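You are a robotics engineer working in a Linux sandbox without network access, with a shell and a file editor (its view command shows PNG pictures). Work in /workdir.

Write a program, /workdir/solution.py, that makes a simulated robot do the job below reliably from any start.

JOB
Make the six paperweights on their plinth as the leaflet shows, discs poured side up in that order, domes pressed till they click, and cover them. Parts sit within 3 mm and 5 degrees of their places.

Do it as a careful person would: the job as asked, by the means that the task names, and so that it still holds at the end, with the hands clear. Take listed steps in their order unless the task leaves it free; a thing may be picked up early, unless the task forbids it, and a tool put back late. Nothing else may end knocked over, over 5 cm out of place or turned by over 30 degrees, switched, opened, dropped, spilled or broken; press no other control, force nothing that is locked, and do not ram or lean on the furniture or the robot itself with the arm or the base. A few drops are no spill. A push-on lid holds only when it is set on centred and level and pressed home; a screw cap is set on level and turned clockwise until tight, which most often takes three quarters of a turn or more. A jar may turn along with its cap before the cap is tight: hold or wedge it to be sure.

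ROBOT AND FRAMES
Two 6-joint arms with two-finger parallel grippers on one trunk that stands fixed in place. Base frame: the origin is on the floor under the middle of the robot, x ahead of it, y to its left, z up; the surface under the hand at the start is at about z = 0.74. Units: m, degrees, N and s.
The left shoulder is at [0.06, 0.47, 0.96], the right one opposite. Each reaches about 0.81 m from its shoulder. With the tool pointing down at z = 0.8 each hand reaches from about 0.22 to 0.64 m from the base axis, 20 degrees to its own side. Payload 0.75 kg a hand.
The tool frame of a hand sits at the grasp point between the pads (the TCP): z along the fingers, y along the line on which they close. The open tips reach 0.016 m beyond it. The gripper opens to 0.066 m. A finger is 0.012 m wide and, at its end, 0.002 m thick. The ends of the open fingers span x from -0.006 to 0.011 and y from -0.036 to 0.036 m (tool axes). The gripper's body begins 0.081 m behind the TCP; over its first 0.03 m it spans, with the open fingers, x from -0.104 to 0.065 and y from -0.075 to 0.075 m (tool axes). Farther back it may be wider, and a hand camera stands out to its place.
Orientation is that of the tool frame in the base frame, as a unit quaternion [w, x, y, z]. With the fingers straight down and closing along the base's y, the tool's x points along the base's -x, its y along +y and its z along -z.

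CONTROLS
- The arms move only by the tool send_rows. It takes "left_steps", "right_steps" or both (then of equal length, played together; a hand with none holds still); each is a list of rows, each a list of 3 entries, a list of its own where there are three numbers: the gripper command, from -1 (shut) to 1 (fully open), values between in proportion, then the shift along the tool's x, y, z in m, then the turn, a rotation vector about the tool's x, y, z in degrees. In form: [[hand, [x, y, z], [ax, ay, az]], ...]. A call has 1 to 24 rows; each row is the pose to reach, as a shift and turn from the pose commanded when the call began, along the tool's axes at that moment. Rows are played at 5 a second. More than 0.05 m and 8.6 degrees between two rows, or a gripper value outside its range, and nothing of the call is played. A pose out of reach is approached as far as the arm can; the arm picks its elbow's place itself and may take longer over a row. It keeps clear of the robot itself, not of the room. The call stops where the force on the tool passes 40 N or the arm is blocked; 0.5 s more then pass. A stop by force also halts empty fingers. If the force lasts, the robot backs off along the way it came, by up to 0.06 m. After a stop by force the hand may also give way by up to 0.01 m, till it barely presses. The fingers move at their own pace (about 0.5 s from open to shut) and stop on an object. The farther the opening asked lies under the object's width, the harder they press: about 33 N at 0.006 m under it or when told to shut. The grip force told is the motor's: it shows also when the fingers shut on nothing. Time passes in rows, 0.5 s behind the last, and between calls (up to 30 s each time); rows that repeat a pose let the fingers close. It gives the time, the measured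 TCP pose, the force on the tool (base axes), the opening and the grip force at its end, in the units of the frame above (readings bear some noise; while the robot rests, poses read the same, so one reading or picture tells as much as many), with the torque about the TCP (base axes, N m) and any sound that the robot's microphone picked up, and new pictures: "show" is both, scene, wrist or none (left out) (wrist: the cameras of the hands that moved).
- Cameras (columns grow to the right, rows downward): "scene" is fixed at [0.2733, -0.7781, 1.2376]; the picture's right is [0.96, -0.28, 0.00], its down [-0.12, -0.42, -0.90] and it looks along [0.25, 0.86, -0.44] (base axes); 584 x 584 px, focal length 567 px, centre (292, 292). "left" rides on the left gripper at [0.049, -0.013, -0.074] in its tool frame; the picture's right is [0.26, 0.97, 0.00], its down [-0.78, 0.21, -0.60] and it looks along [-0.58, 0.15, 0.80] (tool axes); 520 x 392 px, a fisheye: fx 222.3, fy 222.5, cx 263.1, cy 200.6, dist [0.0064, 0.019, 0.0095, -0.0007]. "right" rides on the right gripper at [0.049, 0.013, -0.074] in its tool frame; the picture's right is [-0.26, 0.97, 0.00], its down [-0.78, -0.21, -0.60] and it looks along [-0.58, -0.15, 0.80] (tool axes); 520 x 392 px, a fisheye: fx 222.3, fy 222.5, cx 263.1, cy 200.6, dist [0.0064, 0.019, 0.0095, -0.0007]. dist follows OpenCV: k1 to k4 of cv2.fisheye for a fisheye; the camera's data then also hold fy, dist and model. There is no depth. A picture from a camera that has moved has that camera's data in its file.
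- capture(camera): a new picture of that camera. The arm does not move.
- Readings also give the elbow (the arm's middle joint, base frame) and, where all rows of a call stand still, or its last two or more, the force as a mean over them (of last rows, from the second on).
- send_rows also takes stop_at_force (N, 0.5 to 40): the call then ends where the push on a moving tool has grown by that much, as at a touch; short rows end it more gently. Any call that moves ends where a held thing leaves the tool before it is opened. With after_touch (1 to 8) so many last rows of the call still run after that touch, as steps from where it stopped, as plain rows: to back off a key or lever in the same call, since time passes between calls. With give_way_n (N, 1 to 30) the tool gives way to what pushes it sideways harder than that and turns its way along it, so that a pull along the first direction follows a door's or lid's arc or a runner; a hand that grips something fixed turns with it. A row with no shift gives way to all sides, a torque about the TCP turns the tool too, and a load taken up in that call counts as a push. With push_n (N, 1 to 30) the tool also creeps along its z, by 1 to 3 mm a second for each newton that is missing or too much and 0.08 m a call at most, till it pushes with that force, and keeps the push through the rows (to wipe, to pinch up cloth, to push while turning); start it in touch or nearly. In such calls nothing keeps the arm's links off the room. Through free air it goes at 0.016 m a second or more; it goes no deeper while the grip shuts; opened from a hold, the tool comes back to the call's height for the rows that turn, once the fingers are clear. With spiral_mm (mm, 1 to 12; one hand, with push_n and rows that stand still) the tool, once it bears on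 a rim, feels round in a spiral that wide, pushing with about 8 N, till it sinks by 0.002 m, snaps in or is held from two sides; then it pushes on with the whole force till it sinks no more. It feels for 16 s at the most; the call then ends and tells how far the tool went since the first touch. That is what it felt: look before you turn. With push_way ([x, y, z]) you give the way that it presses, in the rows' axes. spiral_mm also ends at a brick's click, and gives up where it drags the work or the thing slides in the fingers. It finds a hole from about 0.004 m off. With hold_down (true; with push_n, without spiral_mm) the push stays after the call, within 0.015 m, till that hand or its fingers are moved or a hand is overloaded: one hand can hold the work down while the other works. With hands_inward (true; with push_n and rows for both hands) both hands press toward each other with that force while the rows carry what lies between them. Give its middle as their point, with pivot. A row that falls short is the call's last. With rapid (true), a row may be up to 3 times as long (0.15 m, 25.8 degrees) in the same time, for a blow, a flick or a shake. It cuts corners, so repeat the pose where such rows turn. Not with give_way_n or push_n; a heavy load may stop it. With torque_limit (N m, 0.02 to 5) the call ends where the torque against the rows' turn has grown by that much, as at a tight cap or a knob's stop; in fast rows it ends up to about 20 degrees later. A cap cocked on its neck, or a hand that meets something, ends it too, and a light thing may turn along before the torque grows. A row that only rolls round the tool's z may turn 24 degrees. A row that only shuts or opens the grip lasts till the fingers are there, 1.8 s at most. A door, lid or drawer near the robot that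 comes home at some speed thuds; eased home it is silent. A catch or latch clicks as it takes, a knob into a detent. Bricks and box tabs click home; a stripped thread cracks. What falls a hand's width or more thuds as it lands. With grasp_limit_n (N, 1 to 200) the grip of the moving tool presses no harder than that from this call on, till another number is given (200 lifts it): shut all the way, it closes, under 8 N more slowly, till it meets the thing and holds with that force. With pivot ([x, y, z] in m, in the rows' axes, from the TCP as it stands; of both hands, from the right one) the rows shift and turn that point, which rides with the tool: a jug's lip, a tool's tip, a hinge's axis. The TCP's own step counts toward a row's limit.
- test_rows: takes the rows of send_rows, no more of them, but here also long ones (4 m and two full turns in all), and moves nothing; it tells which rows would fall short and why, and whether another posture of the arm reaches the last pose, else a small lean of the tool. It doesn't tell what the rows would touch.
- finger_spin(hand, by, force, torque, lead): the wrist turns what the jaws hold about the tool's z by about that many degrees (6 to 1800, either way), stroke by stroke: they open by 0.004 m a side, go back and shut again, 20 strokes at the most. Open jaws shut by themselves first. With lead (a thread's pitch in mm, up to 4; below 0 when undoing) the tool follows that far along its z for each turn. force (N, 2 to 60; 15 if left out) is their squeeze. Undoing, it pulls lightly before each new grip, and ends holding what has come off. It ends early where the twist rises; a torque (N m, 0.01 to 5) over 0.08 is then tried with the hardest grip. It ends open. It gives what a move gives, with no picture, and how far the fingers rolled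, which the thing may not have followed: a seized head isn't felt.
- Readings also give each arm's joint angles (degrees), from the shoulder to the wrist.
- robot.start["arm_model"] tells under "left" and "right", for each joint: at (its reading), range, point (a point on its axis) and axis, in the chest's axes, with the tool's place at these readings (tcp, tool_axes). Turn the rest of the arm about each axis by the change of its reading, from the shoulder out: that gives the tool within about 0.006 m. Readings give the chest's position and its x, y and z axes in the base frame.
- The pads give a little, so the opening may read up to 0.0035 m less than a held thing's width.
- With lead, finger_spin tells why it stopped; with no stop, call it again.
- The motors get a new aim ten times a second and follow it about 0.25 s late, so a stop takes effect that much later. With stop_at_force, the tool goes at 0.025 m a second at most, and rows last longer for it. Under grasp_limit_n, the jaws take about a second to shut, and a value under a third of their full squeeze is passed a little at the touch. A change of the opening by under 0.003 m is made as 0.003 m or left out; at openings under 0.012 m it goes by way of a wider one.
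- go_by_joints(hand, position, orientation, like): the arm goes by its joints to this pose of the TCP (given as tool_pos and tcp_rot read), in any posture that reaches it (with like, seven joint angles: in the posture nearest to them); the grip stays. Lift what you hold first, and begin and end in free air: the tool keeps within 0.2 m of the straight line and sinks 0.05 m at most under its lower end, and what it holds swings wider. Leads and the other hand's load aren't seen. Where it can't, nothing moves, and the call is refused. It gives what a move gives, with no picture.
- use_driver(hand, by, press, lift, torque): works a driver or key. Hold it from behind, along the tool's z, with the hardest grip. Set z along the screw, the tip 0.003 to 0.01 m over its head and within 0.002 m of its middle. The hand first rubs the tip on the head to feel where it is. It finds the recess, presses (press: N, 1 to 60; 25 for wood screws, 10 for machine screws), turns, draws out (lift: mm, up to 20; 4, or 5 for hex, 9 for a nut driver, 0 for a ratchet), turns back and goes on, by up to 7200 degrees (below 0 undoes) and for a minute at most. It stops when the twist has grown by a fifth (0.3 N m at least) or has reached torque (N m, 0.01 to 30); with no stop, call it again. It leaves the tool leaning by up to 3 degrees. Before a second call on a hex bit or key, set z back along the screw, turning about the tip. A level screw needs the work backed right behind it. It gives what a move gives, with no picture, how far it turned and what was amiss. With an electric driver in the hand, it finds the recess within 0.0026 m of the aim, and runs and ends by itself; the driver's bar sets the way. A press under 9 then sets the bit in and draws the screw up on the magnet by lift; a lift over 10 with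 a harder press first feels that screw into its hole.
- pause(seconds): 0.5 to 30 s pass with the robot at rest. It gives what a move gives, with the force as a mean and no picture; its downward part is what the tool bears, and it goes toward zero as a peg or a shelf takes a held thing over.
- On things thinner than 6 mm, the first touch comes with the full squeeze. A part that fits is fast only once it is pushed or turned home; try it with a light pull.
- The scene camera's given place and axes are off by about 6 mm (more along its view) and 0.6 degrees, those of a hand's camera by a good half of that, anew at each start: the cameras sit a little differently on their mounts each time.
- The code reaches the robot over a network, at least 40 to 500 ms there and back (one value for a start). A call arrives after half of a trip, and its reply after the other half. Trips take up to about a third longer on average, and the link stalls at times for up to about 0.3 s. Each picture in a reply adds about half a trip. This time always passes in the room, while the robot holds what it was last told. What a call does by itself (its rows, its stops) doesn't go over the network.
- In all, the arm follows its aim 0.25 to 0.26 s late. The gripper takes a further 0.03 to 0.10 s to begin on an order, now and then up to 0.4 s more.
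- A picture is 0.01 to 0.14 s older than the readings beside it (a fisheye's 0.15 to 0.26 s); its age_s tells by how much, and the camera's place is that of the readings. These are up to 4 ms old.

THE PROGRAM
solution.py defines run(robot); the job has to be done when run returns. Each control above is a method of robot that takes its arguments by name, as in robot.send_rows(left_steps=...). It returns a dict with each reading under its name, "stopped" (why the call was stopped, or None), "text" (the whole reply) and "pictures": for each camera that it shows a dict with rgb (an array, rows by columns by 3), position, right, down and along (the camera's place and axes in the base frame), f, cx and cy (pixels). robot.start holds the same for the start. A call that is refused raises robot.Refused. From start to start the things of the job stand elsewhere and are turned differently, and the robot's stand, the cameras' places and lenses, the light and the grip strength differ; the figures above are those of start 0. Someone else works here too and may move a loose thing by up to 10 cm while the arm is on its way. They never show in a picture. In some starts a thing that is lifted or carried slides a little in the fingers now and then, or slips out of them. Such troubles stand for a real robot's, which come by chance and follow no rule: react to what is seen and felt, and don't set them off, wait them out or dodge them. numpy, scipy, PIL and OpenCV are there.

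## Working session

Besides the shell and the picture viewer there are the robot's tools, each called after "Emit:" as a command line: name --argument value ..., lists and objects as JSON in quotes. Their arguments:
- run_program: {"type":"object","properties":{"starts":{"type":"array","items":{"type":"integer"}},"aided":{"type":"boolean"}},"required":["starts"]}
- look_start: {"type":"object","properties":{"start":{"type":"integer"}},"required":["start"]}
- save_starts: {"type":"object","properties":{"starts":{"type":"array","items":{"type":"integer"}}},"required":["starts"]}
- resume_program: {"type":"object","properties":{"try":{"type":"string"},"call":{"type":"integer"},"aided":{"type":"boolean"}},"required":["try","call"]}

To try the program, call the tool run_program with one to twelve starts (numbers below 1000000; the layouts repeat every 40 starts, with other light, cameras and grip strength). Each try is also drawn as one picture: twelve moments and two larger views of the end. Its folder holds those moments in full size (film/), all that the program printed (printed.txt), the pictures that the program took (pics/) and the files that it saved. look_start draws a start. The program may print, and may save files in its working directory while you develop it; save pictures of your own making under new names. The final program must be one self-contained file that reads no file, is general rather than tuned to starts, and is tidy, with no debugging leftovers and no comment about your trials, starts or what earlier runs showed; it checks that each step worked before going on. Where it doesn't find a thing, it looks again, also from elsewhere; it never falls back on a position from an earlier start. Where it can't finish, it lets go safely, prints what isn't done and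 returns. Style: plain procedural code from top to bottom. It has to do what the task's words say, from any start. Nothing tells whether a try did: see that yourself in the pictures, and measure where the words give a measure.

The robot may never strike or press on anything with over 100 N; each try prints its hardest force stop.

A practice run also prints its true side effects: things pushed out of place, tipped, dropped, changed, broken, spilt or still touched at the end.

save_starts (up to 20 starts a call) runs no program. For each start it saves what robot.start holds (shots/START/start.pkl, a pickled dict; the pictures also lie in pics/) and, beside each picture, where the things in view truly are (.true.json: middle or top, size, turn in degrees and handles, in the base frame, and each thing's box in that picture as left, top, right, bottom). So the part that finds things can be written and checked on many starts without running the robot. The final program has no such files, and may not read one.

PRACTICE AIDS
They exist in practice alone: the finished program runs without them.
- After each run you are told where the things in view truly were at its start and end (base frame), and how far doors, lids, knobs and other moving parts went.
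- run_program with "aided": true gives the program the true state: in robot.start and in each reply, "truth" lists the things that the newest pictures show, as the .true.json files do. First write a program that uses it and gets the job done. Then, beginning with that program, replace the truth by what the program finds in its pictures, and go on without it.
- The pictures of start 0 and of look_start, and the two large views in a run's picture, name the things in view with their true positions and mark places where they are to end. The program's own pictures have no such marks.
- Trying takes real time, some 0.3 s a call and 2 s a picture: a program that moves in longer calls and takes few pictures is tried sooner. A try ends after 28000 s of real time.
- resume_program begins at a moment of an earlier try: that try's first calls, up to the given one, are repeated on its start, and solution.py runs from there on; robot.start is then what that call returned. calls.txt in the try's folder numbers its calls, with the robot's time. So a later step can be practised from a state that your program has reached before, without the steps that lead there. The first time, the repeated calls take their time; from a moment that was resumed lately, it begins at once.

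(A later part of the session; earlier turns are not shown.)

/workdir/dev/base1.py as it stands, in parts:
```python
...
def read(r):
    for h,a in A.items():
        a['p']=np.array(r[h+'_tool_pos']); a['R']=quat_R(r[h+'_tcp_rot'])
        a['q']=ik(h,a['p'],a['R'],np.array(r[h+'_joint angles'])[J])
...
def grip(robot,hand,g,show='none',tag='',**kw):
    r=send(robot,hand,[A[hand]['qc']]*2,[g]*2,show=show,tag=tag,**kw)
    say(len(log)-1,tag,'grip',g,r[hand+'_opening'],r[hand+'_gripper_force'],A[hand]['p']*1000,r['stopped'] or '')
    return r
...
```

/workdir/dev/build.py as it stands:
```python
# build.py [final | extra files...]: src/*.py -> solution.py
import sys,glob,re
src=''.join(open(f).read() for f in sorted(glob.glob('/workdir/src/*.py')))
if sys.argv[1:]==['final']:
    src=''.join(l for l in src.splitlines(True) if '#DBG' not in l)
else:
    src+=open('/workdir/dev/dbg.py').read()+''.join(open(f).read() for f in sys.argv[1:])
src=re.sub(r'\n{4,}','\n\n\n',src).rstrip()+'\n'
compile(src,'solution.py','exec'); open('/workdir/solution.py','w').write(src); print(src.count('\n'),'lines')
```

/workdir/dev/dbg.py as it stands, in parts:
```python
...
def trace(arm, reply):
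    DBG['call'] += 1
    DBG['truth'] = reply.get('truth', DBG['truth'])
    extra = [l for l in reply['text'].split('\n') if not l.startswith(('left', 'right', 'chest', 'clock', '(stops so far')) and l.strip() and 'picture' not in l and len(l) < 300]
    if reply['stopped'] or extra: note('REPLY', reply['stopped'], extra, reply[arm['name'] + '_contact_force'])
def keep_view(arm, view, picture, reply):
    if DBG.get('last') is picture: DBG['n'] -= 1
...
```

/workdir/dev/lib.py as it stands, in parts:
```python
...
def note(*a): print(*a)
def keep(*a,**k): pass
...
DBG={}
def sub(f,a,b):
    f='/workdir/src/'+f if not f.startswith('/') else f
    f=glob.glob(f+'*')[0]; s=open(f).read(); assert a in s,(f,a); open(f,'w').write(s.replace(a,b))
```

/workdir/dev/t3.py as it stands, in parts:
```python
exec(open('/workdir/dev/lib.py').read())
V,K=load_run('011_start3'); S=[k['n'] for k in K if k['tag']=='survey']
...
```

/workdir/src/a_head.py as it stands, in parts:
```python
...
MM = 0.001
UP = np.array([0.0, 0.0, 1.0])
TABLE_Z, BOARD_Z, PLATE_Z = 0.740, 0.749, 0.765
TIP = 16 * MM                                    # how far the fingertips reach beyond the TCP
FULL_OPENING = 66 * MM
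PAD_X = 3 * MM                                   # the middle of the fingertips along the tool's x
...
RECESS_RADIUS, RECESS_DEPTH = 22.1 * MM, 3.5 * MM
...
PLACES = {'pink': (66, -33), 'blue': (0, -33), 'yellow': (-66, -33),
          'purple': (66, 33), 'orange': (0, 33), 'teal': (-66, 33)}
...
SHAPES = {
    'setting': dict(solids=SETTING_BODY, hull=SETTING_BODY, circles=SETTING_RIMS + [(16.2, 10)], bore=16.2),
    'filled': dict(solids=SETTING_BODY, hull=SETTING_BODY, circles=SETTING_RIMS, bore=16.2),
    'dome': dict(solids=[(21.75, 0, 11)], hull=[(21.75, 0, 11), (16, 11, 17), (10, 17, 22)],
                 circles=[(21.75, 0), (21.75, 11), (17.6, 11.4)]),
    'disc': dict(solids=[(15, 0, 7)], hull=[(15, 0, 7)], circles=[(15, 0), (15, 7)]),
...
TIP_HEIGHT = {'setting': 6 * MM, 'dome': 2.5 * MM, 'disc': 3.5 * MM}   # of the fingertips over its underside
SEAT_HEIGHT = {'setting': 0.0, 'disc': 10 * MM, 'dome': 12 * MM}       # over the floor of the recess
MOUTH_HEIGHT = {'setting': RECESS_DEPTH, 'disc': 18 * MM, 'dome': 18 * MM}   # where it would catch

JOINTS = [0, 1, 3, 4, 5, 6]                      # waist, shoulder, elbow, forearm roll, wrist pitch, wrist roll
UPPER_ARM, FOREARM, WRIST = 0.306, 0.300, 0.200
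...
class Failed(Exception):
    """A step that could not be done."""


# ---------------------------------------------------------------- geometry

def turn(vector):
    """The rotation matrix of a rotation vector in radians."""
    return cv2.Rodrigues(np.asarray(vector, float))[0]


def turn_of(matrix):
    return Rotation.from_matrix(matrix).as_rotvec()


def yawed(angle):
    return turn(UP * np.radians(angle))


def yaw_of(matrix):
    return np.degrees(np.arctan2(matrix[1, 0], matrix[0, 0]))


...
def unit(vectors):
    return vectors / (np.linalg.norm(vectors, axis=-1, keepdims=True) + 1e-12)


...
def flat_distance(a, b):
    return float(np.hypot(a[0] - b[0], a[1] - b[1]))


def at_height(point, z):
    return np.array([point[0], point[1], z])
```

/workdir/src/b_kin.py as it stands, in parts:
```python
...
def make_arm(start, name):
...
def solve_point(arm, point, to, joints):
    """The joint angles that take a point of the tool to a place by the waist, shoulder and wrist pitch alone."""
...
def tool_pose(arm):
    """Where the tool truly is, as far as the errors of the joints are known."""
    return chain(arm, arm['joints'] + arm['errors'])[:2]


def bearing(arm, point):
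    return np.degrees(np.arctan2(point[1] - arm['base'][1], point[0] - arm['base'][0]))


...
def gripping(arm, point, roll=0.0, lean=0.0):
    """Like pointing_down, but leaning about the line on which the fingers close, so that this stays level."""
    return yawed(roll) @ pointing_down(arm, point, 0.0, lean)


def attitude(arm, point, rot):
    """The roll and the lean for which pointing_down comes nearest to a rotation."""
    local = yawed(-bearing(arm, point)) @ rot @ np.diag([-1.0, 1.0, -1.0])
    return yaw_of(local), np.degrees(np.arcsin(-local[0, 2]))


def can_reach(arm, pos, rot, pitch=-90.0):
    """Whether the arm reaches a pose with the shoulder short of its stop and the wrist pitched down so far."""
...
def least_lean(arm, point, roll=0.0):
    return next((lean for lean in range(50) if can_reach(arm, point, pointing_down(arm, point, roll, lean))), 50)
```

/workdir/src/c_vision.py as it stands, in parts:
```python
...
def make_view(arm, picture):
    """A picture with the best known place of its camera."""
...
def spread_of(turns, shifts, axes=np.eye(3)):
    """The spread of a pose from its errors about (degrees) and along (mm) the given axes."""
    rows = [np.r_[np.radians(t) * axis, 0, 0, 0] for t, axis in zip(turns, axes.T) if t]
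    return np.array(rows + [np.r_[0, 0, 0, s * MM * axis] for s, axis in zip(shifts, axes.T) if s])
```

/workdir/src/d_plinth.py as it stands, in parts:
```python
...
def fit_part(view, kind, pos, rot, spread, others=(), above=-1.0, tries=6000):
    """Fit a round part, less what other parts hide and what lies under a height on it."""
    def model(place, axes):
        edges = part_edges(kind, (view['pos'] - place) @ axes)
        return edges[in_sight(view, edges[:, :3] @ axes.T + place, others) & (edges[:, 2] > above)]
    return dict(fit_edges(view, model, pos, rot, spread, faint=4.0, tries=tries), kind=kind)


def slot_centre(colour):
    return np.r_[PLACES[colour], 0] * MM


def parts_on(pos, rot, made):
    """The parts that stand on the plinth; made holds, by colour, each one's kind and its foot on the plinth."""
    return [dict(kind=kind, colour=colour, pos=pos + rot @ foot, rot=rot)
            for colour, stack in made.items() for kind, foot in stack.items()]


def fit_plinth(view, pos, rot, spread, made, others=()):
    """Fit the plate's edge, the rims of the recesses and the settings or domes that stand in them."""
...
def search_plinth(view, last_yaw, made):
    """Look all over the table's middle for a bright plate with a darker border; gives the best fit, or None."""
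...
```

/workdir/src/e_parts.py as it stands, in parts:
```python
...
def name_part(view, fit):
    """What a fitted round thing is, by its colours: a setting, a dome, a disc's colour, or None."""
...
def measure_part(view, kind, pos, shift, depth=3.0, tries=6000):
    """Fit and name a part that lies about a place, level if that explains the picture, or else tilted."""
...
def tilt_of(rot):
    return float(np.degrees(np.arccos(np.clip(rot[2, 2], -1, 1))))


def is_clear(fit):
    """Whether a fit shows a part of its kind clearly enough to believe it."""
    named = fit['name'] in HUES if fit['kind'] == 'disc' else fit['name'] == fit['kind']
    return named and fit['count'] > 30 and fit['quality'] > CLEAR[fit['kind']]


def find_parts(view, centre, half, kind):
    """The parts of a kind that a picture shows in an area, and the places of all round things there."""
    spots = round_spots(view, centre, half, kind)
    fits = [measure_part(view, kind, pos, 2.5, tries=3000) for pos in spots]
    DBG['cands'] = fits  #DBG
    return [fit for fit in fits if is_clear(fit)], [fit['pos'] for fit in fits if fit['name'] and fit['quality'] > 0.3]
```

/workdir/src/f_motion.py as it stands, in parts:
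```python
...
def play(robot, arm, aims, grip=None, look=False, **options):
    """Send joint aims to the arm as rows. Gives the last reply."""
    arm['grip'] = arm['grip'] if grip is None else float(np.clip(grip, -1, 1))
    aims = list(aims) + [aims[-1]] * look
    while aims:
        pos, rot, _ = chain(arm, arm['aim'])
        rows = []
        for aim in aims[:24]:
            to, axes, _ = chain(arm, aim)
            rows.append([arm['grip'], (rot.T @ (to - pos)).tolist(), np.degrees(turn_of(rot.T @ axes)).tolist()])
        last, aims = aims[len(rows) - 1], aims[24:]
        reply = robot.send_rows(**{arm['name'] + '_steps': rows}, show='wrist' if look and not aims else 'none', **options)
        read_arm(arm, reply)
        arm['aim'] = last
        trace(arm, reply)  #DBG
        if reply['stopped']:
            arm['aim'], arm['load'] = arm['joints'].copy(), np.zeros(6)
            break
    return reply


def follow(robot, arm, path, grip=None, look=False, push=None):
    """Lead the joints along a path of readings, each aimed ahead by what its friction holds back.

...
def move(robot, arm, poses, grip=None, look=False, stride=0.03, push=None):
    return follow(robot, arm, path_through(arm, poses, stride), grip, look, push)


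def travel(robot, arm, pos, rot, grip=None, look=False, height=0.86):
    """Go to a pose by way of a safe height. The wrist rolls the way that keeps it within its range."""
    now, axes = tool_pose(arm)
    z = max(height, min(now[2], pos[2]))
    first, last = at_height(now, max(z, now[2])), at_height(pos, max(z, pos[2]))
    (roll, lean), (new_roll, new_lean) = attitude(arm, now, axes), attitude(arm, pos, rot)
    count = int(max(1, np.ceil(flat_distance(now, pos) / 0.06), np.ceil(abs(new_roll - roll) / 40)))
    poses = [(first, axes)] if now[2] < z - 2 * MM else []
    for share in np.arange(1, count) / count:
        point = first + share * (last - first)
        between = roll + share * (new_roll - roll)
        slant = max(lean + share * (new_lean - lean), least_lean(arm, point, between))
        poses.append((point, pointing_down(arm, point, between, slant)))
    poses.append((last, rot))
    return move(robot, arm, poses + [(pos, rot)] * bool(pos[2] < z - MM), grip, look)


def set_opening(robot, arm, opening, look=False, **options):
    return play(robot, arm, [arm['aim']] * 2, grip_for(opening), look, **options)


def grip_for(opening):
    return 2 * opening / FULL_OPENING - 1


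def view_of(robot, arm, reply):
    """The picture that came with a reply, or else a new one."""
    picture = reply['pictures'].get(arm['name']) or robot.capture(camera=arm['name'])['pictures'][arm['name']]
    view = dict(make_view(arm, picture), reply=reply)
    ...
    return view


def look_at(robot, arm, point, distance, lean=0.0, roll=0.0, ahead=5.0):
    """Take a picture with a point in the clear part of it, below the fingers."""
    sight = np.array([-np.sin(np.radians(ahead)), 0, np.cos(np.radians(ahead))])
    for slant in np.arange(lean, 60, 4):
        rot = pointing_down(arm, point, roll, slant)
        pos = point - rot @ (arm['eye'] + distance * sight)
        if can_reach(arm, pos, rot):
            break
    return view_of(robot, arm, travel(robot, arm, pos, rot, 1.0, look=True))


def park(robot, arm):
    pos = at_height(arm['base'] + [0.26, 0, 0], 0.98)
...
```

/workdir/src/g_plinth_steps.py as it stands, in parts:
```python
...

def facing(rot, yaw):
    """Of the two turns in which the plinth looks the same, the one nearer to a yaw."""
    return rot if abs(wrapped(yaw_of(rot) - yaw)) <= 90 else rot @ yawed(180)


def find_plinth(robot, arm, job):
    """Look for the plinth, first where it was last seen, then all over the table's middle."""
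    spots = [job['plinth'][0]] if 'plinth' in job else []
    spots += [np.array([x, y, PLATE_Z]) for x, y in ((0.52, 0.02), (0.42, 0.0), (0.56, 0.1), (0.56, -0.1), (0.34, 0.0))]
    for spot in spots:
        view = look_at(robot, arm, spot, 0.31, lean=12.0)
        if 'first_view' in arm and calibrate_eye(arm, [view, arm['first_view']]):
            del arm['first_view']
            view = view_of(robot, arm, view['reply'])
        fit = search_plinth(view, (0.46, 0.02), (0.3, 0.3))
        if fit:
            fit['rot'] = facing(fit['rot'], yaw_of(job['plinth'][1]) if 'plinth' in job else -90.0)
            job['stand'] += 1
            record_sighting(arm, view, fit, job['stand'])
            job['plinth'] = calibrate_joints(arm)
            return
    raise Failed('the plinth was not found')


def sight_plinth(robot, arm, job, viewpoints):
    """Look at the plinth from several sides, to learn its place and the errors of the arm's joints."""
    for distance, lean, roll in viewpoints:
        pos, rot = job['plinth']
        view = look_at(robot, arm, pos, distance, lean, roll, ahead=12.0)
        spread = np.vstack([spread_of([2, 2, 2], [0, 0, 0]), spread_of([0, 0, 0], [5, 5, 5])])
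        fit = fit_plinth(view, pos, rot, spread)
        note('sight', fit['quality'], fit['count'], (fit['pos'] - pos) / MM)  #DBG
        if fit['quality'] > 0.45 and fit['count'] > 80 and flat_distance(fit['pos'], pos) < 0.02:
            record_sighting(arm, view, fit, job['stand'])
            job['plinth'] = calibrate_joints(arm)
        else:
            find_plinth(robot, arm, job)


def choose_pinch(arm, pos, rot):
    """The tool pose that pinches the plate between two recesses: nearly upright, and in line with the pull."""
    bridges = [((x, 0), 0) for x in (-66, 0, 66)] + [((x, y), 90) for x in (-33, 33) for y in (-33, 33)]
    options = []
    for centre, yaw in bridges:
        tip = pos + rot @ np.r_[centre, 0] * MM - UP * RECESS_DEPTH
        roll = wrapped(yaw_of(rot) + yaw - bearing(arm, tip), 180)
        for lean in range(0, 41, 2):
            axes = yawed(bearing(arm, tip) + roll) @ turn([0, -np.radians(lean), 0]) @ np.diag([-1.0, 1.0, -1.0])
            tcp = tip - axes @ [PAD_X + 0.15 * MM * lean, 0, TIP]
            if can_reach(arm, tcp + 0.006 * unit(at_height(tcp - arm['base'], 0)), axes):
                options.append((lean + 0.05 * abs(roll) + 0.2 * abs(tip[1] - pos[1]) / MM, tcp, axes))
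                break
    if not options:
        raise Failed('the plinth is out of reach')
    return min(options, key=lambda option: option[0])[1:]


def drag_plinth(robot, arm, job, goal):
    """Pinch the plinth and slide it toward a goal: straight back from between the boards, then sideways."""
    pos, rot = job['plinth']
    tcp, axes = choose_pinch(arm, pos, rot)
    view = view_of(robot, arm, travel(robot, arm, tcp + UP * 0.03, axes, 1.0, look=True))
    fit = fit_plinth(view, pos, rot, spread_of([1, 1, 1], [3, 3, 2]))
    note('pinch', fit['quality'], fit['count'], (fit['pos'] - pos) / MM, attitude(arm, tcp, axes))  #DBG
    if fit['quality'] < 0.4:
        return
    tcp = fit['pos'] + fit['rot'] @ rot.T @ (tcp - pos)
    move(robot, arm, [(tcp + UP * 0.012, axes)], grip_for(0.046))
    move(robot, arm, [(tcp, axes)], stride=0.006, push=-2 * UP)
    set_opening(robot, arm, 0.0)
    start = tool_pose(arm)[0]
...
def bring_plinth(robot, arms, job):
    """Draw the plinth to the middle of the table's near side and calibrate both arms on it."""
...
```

```bash
cd /workdir && cat > src/h_parts_steps.py <<'E'


# ---------------------------------------------------------------- steps 2 to 4: taking a part

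def levelling(axis):
    """The least rotation that sets an axis upright."""
    return turn(unit(np.cross(axis, UP)) * np.arccos(np.clip(axis[2], -1, 1)))


def find_part(robot, arm, job, kind, name):
    """Look for a loose part, first where it was last seen. Gives it, and the places of the things around it."""
    side = np.sign(arm['base'][1])
    spots = [(x, side * y) for x, y in SEARCH_SPOTS[kind] + [(0.4, 0.3), (0.42, 0.1), (0.6, 0.08), (0.3, 0.1)]]
    placed = [part['pos'] for part in parts_on(*arm['plinth'], job['made'])]
    for spot in ([job.pop('last seen')] if 'last seen' in job else []) + spots:
        view = look_at(robot, arm, at_height(spot, BOARD_Z), 0.26, lean=8.0, ahead=0.0)
        parts, around = find_parts(view, spot, (0.2, 0.2), kind)
        note('survey', name, [(p['name'], p['pos'] / MM, p['quality']) for p in parts])  #DBG
        parts = [part for part in parts if part['name'] == name
                 and all(flat_distance(part['pos'], pos) > 0.015 for pos in placed + job['mistaken'])]
        if parts:
            part = min(parts, key=lambda p: -p['quality'] if kind == 'disc' else flat_distance(p['pos'], arm['base']))
            return dict(part, rot=np.eye(3)), [pos for pos in around if flat_distance(pos, part['pos']) > 0.025]
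    raise Failed(f'no loose {name} {"disc " * (kind == "disc")}was found')


def width_of(kind):
    return 2 * SHAPES[kind]['solids'][0][0] * MM


def choose_grasp(arm, part, around, wanted_lean):
    """The tool's pose for taking a part: square to its sides, clear of its neighbours and near a wanted lean."""
    tilt, options = levelling(part['rot'][:, 2]).T, []
    outward = unit(at_height(part['pos'] - arm['base'], 0))
    for roll in range(-90, 91, 15):
        for lean in range(-20, 45, 2):
            rot = tilt @ gripping(arm, part['pos'], roll, lean)
            height = TIP_HEIGHT[part['kind']] + (3.5 * np.cos(np.radians(lean)) + 4.5 * abs(np.sin(np.radians(lean)))) * MM
            pos = part['pos'] + tilt[:, 2] * height - rot @ [PAD_X, 0, TIP - 3.5 * MM]
            tips = [pos + rot @ [PAD_X, side * (width_of(part['kind']) / 2 + 10 * MM), TIP] for side in (-1, 1)]
            if can_reach(arm, pos + 4 * MM * outward, rot, 18.0):
                crowding = sum(max(0, 0.033 - flat_distance(tip, other)) for tip in tips for other in around) / MM
                banking = abs(tips[0][2] - tips[1][2]) / MM
                options.append((abs(lean - wanted_lean) + 0.06 * abs(roll) + 3 * crowding + 1.5 * banking, pos, rot))
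    if not options:
        raise Failed(f'a {part["kind"]} is out of reach')
    return min(options, key=lambda option: option[0])[1:]


def take(robot, arm, job, part, around, wanted_lean):
    """Measure a part from close by, grip it by its sides and lift it."""
    kind, name = part['kind'], part['name']
    for shift in (5.0, 2.0, 2.0, 2.0):
        pos, rot = choose_grasp(arm, part, around, wanted_lean)
        view = view_of(robot, arm, travel(robot, arm, pos + 0.03 * part['rot'][:, 2], rot, 1.0, look=True, height=0.83))
        fit = measure_part(view, kind, part['pos'], shift, depth=shift)
        note('hover', fit['name'], fit['quality'], fit['count'], (fit['pos'] - part['pos']) / MM, fit['pos'] / MM, 'tilt', tilt_of(fit['rot']), attitude(arm, pos, rot))  #DBG
        keep('hover', fit=fit)  #DBG
        if not is_clear(fit) or fit['name'] != name:
            job['mistaken'].append(part['pos'])
            raise Setback(f'the {kind} is not where it was seen')
        fit['rot'] = fit['rot'] if tilt_of(fit['rot']) > 5 else np.eye(3)
        settled = flat_distance(fit['pos'], part['pos']) < 8 * MM and tilt_of(part['rot'].T @ fit['rot']) < 5
        pos, part = pos + fit['pos'] - part['pos'], fit
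        if settled:
            break
    job['last seen'] = part['pos']
    move(robot, arm, [(pos + 9 * MM * part['rot'][:, 2], rot)], grip_for(width_of(kind) + 14 * MM), stride=0.012)
    ease(robot, arm, np.zeros(3), pos)
    now, axes = tool_pose(arm)
    note('grasp', axes.T @ (now - pos) / MM)  #DBG
    set_opening(robot, arm, 0.0)
    if not -4.5 * MM < arm['opening'] - width_of(kind) < 2 * MM:
        raise Setback(f'the {kind} was not gripped')
    arm['held'] = dict(kind=kind, pos=axes.T @ (part['pos'] - now) * [1, 0, 1], rot=axes.T @ part['rot'], width=arm['opening'])
    if kind != 'disc' and tilt_of(part['rot']) < 5:
        job['vacant'].append(part['pos'])
    move(robot, arm, [(now + 0.03 * UP, axes)], stride=0.012)


def held_pose(arm):
    pos, rot = tool_pose(arm)
    return pos + rot @ arm['held']['pos'], rot @ arm['held']['rot']


def carrying_pose(arm, point):
    """The tool's pose that holds the part level, with the middle of its underside at a point."""
    rot = gripping(arm, point)
    rot = levelling(rot @ arm['held']['rot'][:, 2]) @ rot
    return point - rot @ arm['held']['pos'], rot


def let_go(robot, arm, rise=0.035, look=False):
    """Open the fingers a little, so as to clear the neighbours, and draw them up."""
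    opening, arm['held'] = min(arm['opening'] + 10 * MM, FULL_OPENING), None
    set_opening(robot, arm, opening)
    pos, rot = tool_pose(arm)
    reply = move(robot, arm, [(pos + 0.014 * UP, rot), (pos + rise * UP, rot)], stride=0.012)
    return set_opening(robot, arm, FULL_OPENING, look) if look else reply


def put_aside(robot, arm, job, around):
    """Set the held part down near the arm, from where it can be taken with a better grip."""
    spots = [spot for spot in job['vacant'] if 0.43 < flat_distance(spot, arm['base']) < 0.6]
    spots += [np.array([x, np.sign(arm['base'][1]) * y, TABLE_Z]) for x, y in ((0.34, 0.21), (0.33, 0.29), (0.27, 0.22))]
    spot = next((spot for spot in spots if all(flat_distance(spot, other) > 0.06 for other in around)), spots[-1])
    held = arm['held']
    lean = min((lean for lean in range(-10, 30, 2) if can_reach(arm, spot + 0.02 * UP, gripping(arm, spot, 0, lean), 20.0)),
               key=lambda lean: tilt_of(gripping(arm, spot, 0, lean) @ held['rot']))
    rot = gripping(arm, spot, 0, lean)
    rim = width_of(held['kind']) / 2 * np.sin(np.radians(tilt_of(rot @ held['rot'])))
    pos = spot + rim * UP - rot @ held['pos']
    travel(robot, arm, pos + 0.012 * UP, rot, height=0.83)
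    ease(robot, arm, np.zeros(3), pos)
    let_go(robot, arm)
    job['last seen'] = spot


# ---------------------------------------------------------------- steps 2 to 4: placing it

def seat_of(job, kind, colour):
    """Where the middle of a part's underside belongs, in the plinth's axes."""
    foot = job['made'][colour]['setting'] if kind != 'setting' else slot_centre(colour) - RECESS_DEPTH * UP
    return foot + SEAT_HEIGHT[kind] * UP


def refit_plinth(view, arm, job, others=()):
    """The plinth's pose in a picture from close by."""
    fit = fit_plinth(view, *arm['plinth'], spread_of([0.7, 0.7, 0.8], [2.5, 2.5, 2]), job['made'], others)
    note('   plinth', fit['quality'], fit['count'], (fit['pos'] - arm['plinth'][0]) / MM, 'tilt', tilt_of(fit['rot']))  #DBG
    if fit['quality'] < 0.36 or fit['count'] < 40:
        raise PlinthMoved('the plinth is not where it was seen')
    arm['plinth'] = (fit['pos'], yawed(yaw_of(fit['rot'])))
    return fit


def sight_seat(robot, arm, job, colour, reply):
    """Measure the held part and the plinth in one picture. Gives the part's seat, and the way from it to the part."""
    view, held = view_of(robot, arm, reply), arm['held']
    fit = fit_part(view, held['kind'], *held_pose(arm), spread_of([1, 4, 0], [2, 0.7, 2], view['tool_rot']))
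    if fit['quality'] < 0.3:
        fit = fit_part(view, held['kind'], *held_pose(arm), spread_of([2, 15, 0], [4, 1, 4], view['tool_rot']), tries=16000)
    note('   held', fit['quality'], fit['count'], view['tool_rot'].T @ (fit['pos'] - view['tool_pos']) / MM, 'tilt', np.degrees(turn_of(levelling(fit['rot'][:, 2]))) @ view['tool_rot'])  #DBG
    held.update(pos=view['tool_rot'].T @ (fit['pos'] - view['tool_pos']), rot=view['tool_rot'].T @ fit['rot'])
    plinth = refit_plinth(view, arm, job, [fit])
    seat = plinth['pos'] + plinth['rot'] @ seat_of(job, held['kind'], colour)
    note('gap', held['kind'], colour, (fit['pos'] - seat) @ yawed(bearing(arm, seat)) / MM)  #DBG
    keep('gap', fits=[fit, plinth], gap=(fit['pos'] - seat) @ yawed(bearing(arm, seat)) / MM)  #DBG
    return seat, fit['pos'] - seat


def can_place(arm, seat):
    pos, rot = carrying_pose(arm, seat)
    return can_reach(arm, pos, rot, 17.0) and tilt_of(-rot) < 19


def insert(robot, arm, job, colour):
    """Line the held part up over its seat and lower it in; where it catches, lift it and line it up anew."""
    kind = arm['held']['kind']
    mouth = MOUTH_HEIGHT[kind] - SEAT_HEIGHT[kind]
    seat = arm['plinth'][0] + arm['plinth'][1] @ seat_of(job, kind, colour)
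    aside = 3 * MM * unit(np.cross(UP, seat - arm['base']))
    reply = travel(robot, arm, *carrying_pose(arm, seat + (mouth + 0.022) * UP), look=True, height=0.835)
    for attempt in range(12):
        seat, gap = sight_seat(robot, arm, job, colour, reply)
        if flat_distance(gap, UP) < (0.6 + 0.04 * attempt) * MM and gap[2] < mouth + 4 * MM:
            tips = (tool_pose(arm)[0] + tool_pose(arm)[1] @ [PAD_X, 0, TIP] - held_pose(arm)[0])[2]
            depth = mouth - tips if kind == 'disc' else -1.5 * MM
            reply = ease(robot, arm, arm['held']['pos'], seat + depth * UP, look=True, swing=False)
            seat, gap = sight_seat(robot, arm, job, colour, reply)
            if gap[2] < mouth - 1.5 * MM and flat_distance(gap, UP) < 2 * MM:
                return
        above = seat + (mouth + 9 * MM) * UP + aside
        if attempt == 0 or tilt_of(held_pose(arm)[1]) > 3:
            if not can_place(arm, seat):
                raise BadGrip(f'the {kind} sits askew in the fingers')
            move(robot, arm, [carrying_pose(arm, above)], stride=0.008)
        else:
            ease(robot, arm, arm['held']['pos'], above)
        reply = ease(robot, arm, arm['held']['pos'], seat + (mouth + 2 * MM) * UP, look=True)
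    raise BadGrip(f'the {kind} does not go in')


def press_home(robot, arm):
    """Press straight down, harder by steps, till there is a click."""
    for force in (6, 12, 18, 24, 30):
        reply = follow(robot, arm, [arm['joints']] * 4, push=-force * UP)
        note('press', force, tool_pose(arm)[0] / MM, reply[arm['name'] + '_contact_force'])  #DBG
        if 'click' in reply['text']:
            break
    follow(robot, arm, [arm['joints']] * 3, push=0 * UP)
    return 'click' in reply['text']


def check_placed(robot, arm, job, kind, colour, reply):
    """See that a part that was let go sits level in its seat, and note where exactly its setting stands."""
    view = view_of(robot, arm, reply)
    stack = job['made'].setdefault(colour, {})
    stack[kind] = seat_of(job, kind, colour)
    plinth = refit_plinth(view, arm, job)
    seat = plinth['pos'] + plinth['rot'] @ stack[kind]
    others = [part for part in parts_on(plinth['pos'], plinth['rot'], job['made']) if part['colour'] != colour]
    fit = fit_part(view, kind, seat, plinth['rot'], spread_of([3, 3, 0], [1, 1, 1.5]), others,
                   above=(RECESS_DEPTH if kind != 'dome' else -1.0))
    gap = plinth['rot'].T @ (fit['pos'] - seat)
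    note('placed', kind, colour, fit['quality'], fit['count'], gap / MM, 'tilt', tilt_of(plinth['rot'].T @ fit['rot']), name_part(view, fit))  #DBG
    keep('placed', fits=[fit, plinth], gap=gap / MM)  #DBG
    if kind != 'disc':
        level = fit_part(view, kind, seat, plinth['rot'], spread_of([0, 0, 0], [1, 1, 0]), others, above=RECESS_DEPTH * (kind != 'dome') - MM)
        stack[kind] = stack[kind] + plinth['rot'].T @ (level['pos'] - seat)
        note('   foot', plinth['rot'].T @ (level['pos'] - seat) / MM)  #DBG


def add_part(robot, arm, job, kind, colour):
    """Fetch a part and put it in its place, starting over after a setback."""
    job['mistaken'], name = [], colour if kind == 'disc' else kind
    for _ in range(8):
        note('=====', kind, colour)  #DBG
        keep('state', arms=DBG['arms'], job=job, kind=kind, colour=colour, call=DBG['call'])  #DBG
        try:
            seat = arm['plinth'][0] + arm['plinth'][1] @ seat_of(job, kind, colour)
            part, around = find_part(robot, arm, job, kind, name)
            take(robot, arm, job, part, around, max(4, least_lean(arm, seat + 0.015 * UP) + 5))
            try:
                if not can_place(arm, seat):
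                    raise BadGrip(f'the {kind} needs another grip')
                insert(robot, arm, job, colour)
            except BadGrip:
                put_aside(robot, arm, job, around)
                raise
            if kind == 'dome':
                press_home(robot, arm)
            check_placed(robot, arm, job, kind, colour, let_go(robot, arm, look=True))
            job.pop('last seen')
            return
        except Setback as setback:
            note('SETBACK', setback)  #DBG
            if arm['held']:
                raise Failed(str(setback))
            let_go(robot, arm)
    raise Failed(f'the {kind} of the {colour} paperweight could not be placed')
E
python3 - <<'E'
exec(open('/workdir/dev/lib.py').read())
sub('a_head','''    """A step that could not be done."""
''','''    """A step that could not be done."""


class Setback(Exception):
    """Something that calls for a new look and another try."""


class BadGrip(Setback):
    """The held part has to be set down and taken anew."""


class PlinthMoved(Setback):
    """The plinth has to be looked for again."""
''')
sub('a_head','''JOINTS = ''','''SEARCH_SPOTS = {'setting': [(0.54, 0.23), (0.67, 0.22), (0.55, 0.38)],      # y counts toward the arm's own side
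                'dome': [(0.54, 0.37), (0.67, 0.37), (0.55, 0.23)],
                'disc': [(0.52, 0.24), (0.62, 0.3), (0.52, 0.4)]}

JOINTS = ''')
sub('f_motion','''        if reply['stopped']:
            arm['aim'], arm['load'] = arm['joints'].copy(), np.zeros(6)
            break
    return reply
''','''        if reply['stopped']:
            arm['aim'], arm['load'] = arm['joints'].copy(), np.zeros(6)
            break
    if arm['held'] and arm['opening'] < arm['held']['width'] - 6 * MM:
        arm['held'] = None
        raise Setback('a part slipped from the fingers')
    return reply
''')
sub('f_motion','''def travel(''','''def ease(robot, arm, point, to, look=False, swing=True):
    """Take a point of the tool a short way. The elbow, which moves in jerks, stays; without swing, so does the waist."""
    step = solve_point(arm, point, to, arm['joints'] + arm['errors']) - arm['errors'] - arm['joints']
    step[0] *= swing
    return follow(robot, arm, [arm['joints'] + share * step for share in (0.25, 0.5, 0.7, 0.85, 0.95, 1.0)], look=look)


def travel(''')
sub('f_motion',"travel(robot, arm, pos, rot, 1.0, look=True))\n\n\ndef park","travel(robot, arm, pos, rot, None if arm['held'] else 1.0, look=True))\n\n\ndef park")
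s=open('/workdir/src/g_plinth_steps.py').read()
a=s.index("def facing"); b=s.index("def find_plinth")
s=s[:a]+s[b:]
s=s.replace('''        fit = search_plinth(view, (0.46, 0.02), (0.3, 0.3))
        if fit:
            fit['rot'] = facing(fit['rot'], yaw_of(job['plinth'][1]) if 'plinth' in job else -90.0)
''','''        fit = search_plinth(view, yaw_of(job['plinth'][1]) if 'plinth' in job else -90.0, job['made'])
        if fit:
''')
s=s.replace("fit = fit_plinth(view, pos, rot, spread)","fit = fit_plinth(view, pos, rot, spread, job['made'])")
s=s.replace("spread_of([1, 1, 1], [3, 3, 2]))","spread_of([1, 1, 1], [3, 3, 2]), job['made'])")
s=s.replace("axes = yawed(bearing(arm, tip) + roll) @ turn([0, -np.radians(lean), 0]) @ np.diag([-1.0, 1.0, -1.0])","axes = gripping(arm, tip, roll, lean)")
open('/workdir/src/g_plinth_steps.py','w').write(s.rstrip()+'\n')
sub('/workdir/dev/dbg.py',"    extra = [l for l in reply['text'].split('\\n') if not l.startswith(('left', 'right', 'chest', 'clock', '(stops so far')) and l.strip() and 'picture' not in l and len(l) < 300]\n",
"    extra = [l for l in reply['text'].split('\\n') if not l.strip().startswith(('left', 'right', 'chest', 'clock', '(stops so far')) and l.strip() and 'picture' not in l and len(l) < 300]\n")
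E
cat > dev/exp11.py <<'E'
def run(robot):
    arms=DBG['arms']={n:make_arm(robot.start,n) for n in ('left','right')}
    for n,a in arms.items(): a['first_view']=make_view(a,robot.start['pictures'][n])
    job=dict(stand=0,made={},vacant=[])
    bring_plinth(robot,arms,job)
    for kind,hand in (('setting','left'),('disc','right'),('dome','left')):
        for colour in list(PLACES)[:3]:
            add_part(robot,arms[hand],job,kind,colour)
        park(robot,arms[hand])
E
python3 dev/build.py dev/exp11.py; grep -n "REPLY None" runs/011_start3/log.txt | head -2; sed -n 1,12p runs/011_start3/calls.txt | cut -c1-200
```

```text
1133 lines
57:c33 v6 REPLY None (stops so far: 2) (-0.6 1.7 -1.6)
59:c34 v6 REPLY None (stops so far: 2) (-1.6 -0.6 -0.8)
1 2.7 s send_rows
2 6.0 s send_rows
3 11.6 s send_rows
4 16.2 s send_rows
5 20.3 s send_rows
6 25.1 s send_rows
7 27.9 s send_rows
8 29.7 s send_rows
9 31.6 s send_rows
10 33.0 s send_rows
11 34.9 s send_rows
12 36.7 s send_rows
```

Emit:
run_program --starts '[3]'

```text
start 3: the program crashed; ended at 500 s after 196 calls; force stops 0; side effects: none; picture: runs/012_start3/film.png
truly, at the start (base frame, m): slate plinth middle [0.592, -0.038, 0.752], turned -76.0 degrees; metal setting middle [0.517, 0.219, 0.758], turned 16.0 degrees; teal poured disc middle [0.54, -0.357, 0.759], turned -90.0 degrees; metal setting middle [0.553, 0.152, 0.758], turned -90.0 degrees; orange poured disc middle [0.598, -0.357, 0.759], turned -90.0 degrees; metal setting middle [0.604, 0.218, 0.758], turned 24.0 degrees; purple poured disc middle [0.54, -0.233, 0.759], turned -90.0 degrees; metal setting middle [0.625, 0.152, 0.758], turned -90.0 degrees; yellow poured disc middle [0.598, -0.295, 0.759], turned -90.0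 degrees; metal setting middle [0.697, 0.224, 0.758], turned -90.0 degrees; blue poured disc middle [0.598, -0.233, 0.759], turned -90.0 degrees; metal setting middle [0.697, 0.152, 0.758], turned -90.0 degrees; pink poured disc middle [0.54, -0.295, 0.759], turned -90.0 degrees; clear cover middle [0.723, -0.295, 0.784], turned -90.0 degrees; glass dome middle [0.52, 0.394, 0.758], turned -5.0 degrees; glass dome middle [0.519, 0.306, 0.76], turned -139.0 degrees
truly, at the end (base frame, m): slate plinth middle [0.322, -0.014, 0.752], turned -88.0 degrees; metal setting middle [0.292, -0.082, 0.77], turned -22.0 degrees; teal poured disc middle [0.54, -0.357, 0.759], turned -90.0 degrees; metal setting middle [0.29, -0.016, 0.77], turned -123.0 degrees; orange poured disc middle [0.598, -0.357, 0.759], turned -90.0 degrees; metal setting middle [0.285, 0.052, 0.77], turned -14.0 degrees; purple poured disc middle [0.54, -0.233, 0.759], turned -90.0 degrees; metal setting middle [0.625, 0.152, 0.758], turned -90.0 degrees; yellow poured disc middle [0.598, -0.295, 0.759], turned -90.0 degrees; metal setting middle [0.697, 0.224, 0.758], turned -90.0 degrees; blue poured disc middle [0.598, -0.233, 0.759], turned -90.0 degrees; metal setting middle [0.697, 0.152, 0.758], turned -90.0 degrees; pink poured disc middle [0.336, -0.214, 0.744], turned -68.0 degrees; clear cover middle [0.723, -0.295, 0.784], turned -90.0 degrees; glass dome middle [0.52, 0.394, 0.758], turned -5.0 degrees; glass dome middle [0.519, 0.306, 0.76], turned -139.0 degrees
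Traceback (most recent call last):
  File "solution.py", line 1132, in run
    add_part(robot,arms[hand],job,kind,colour)
    ~~~~~~~~^^^^^^^^^^^^^^^^^^^^^^^^^^^^^^^^^^
  File "solution.py", line 1081, in add_part
    part, around = find_part(robot, arm, job, kind, name)
                   ~~~~~~~~~^^^^^^^^^^^^^^^^^^^^^^^^^^^^^
  File "solution.py", line 883, in find_part
    raise Failed(f'no loose {name} {"disc " * (kind == "disc")}was found')
<run_path>.Failed: no loose pink disc was found
```

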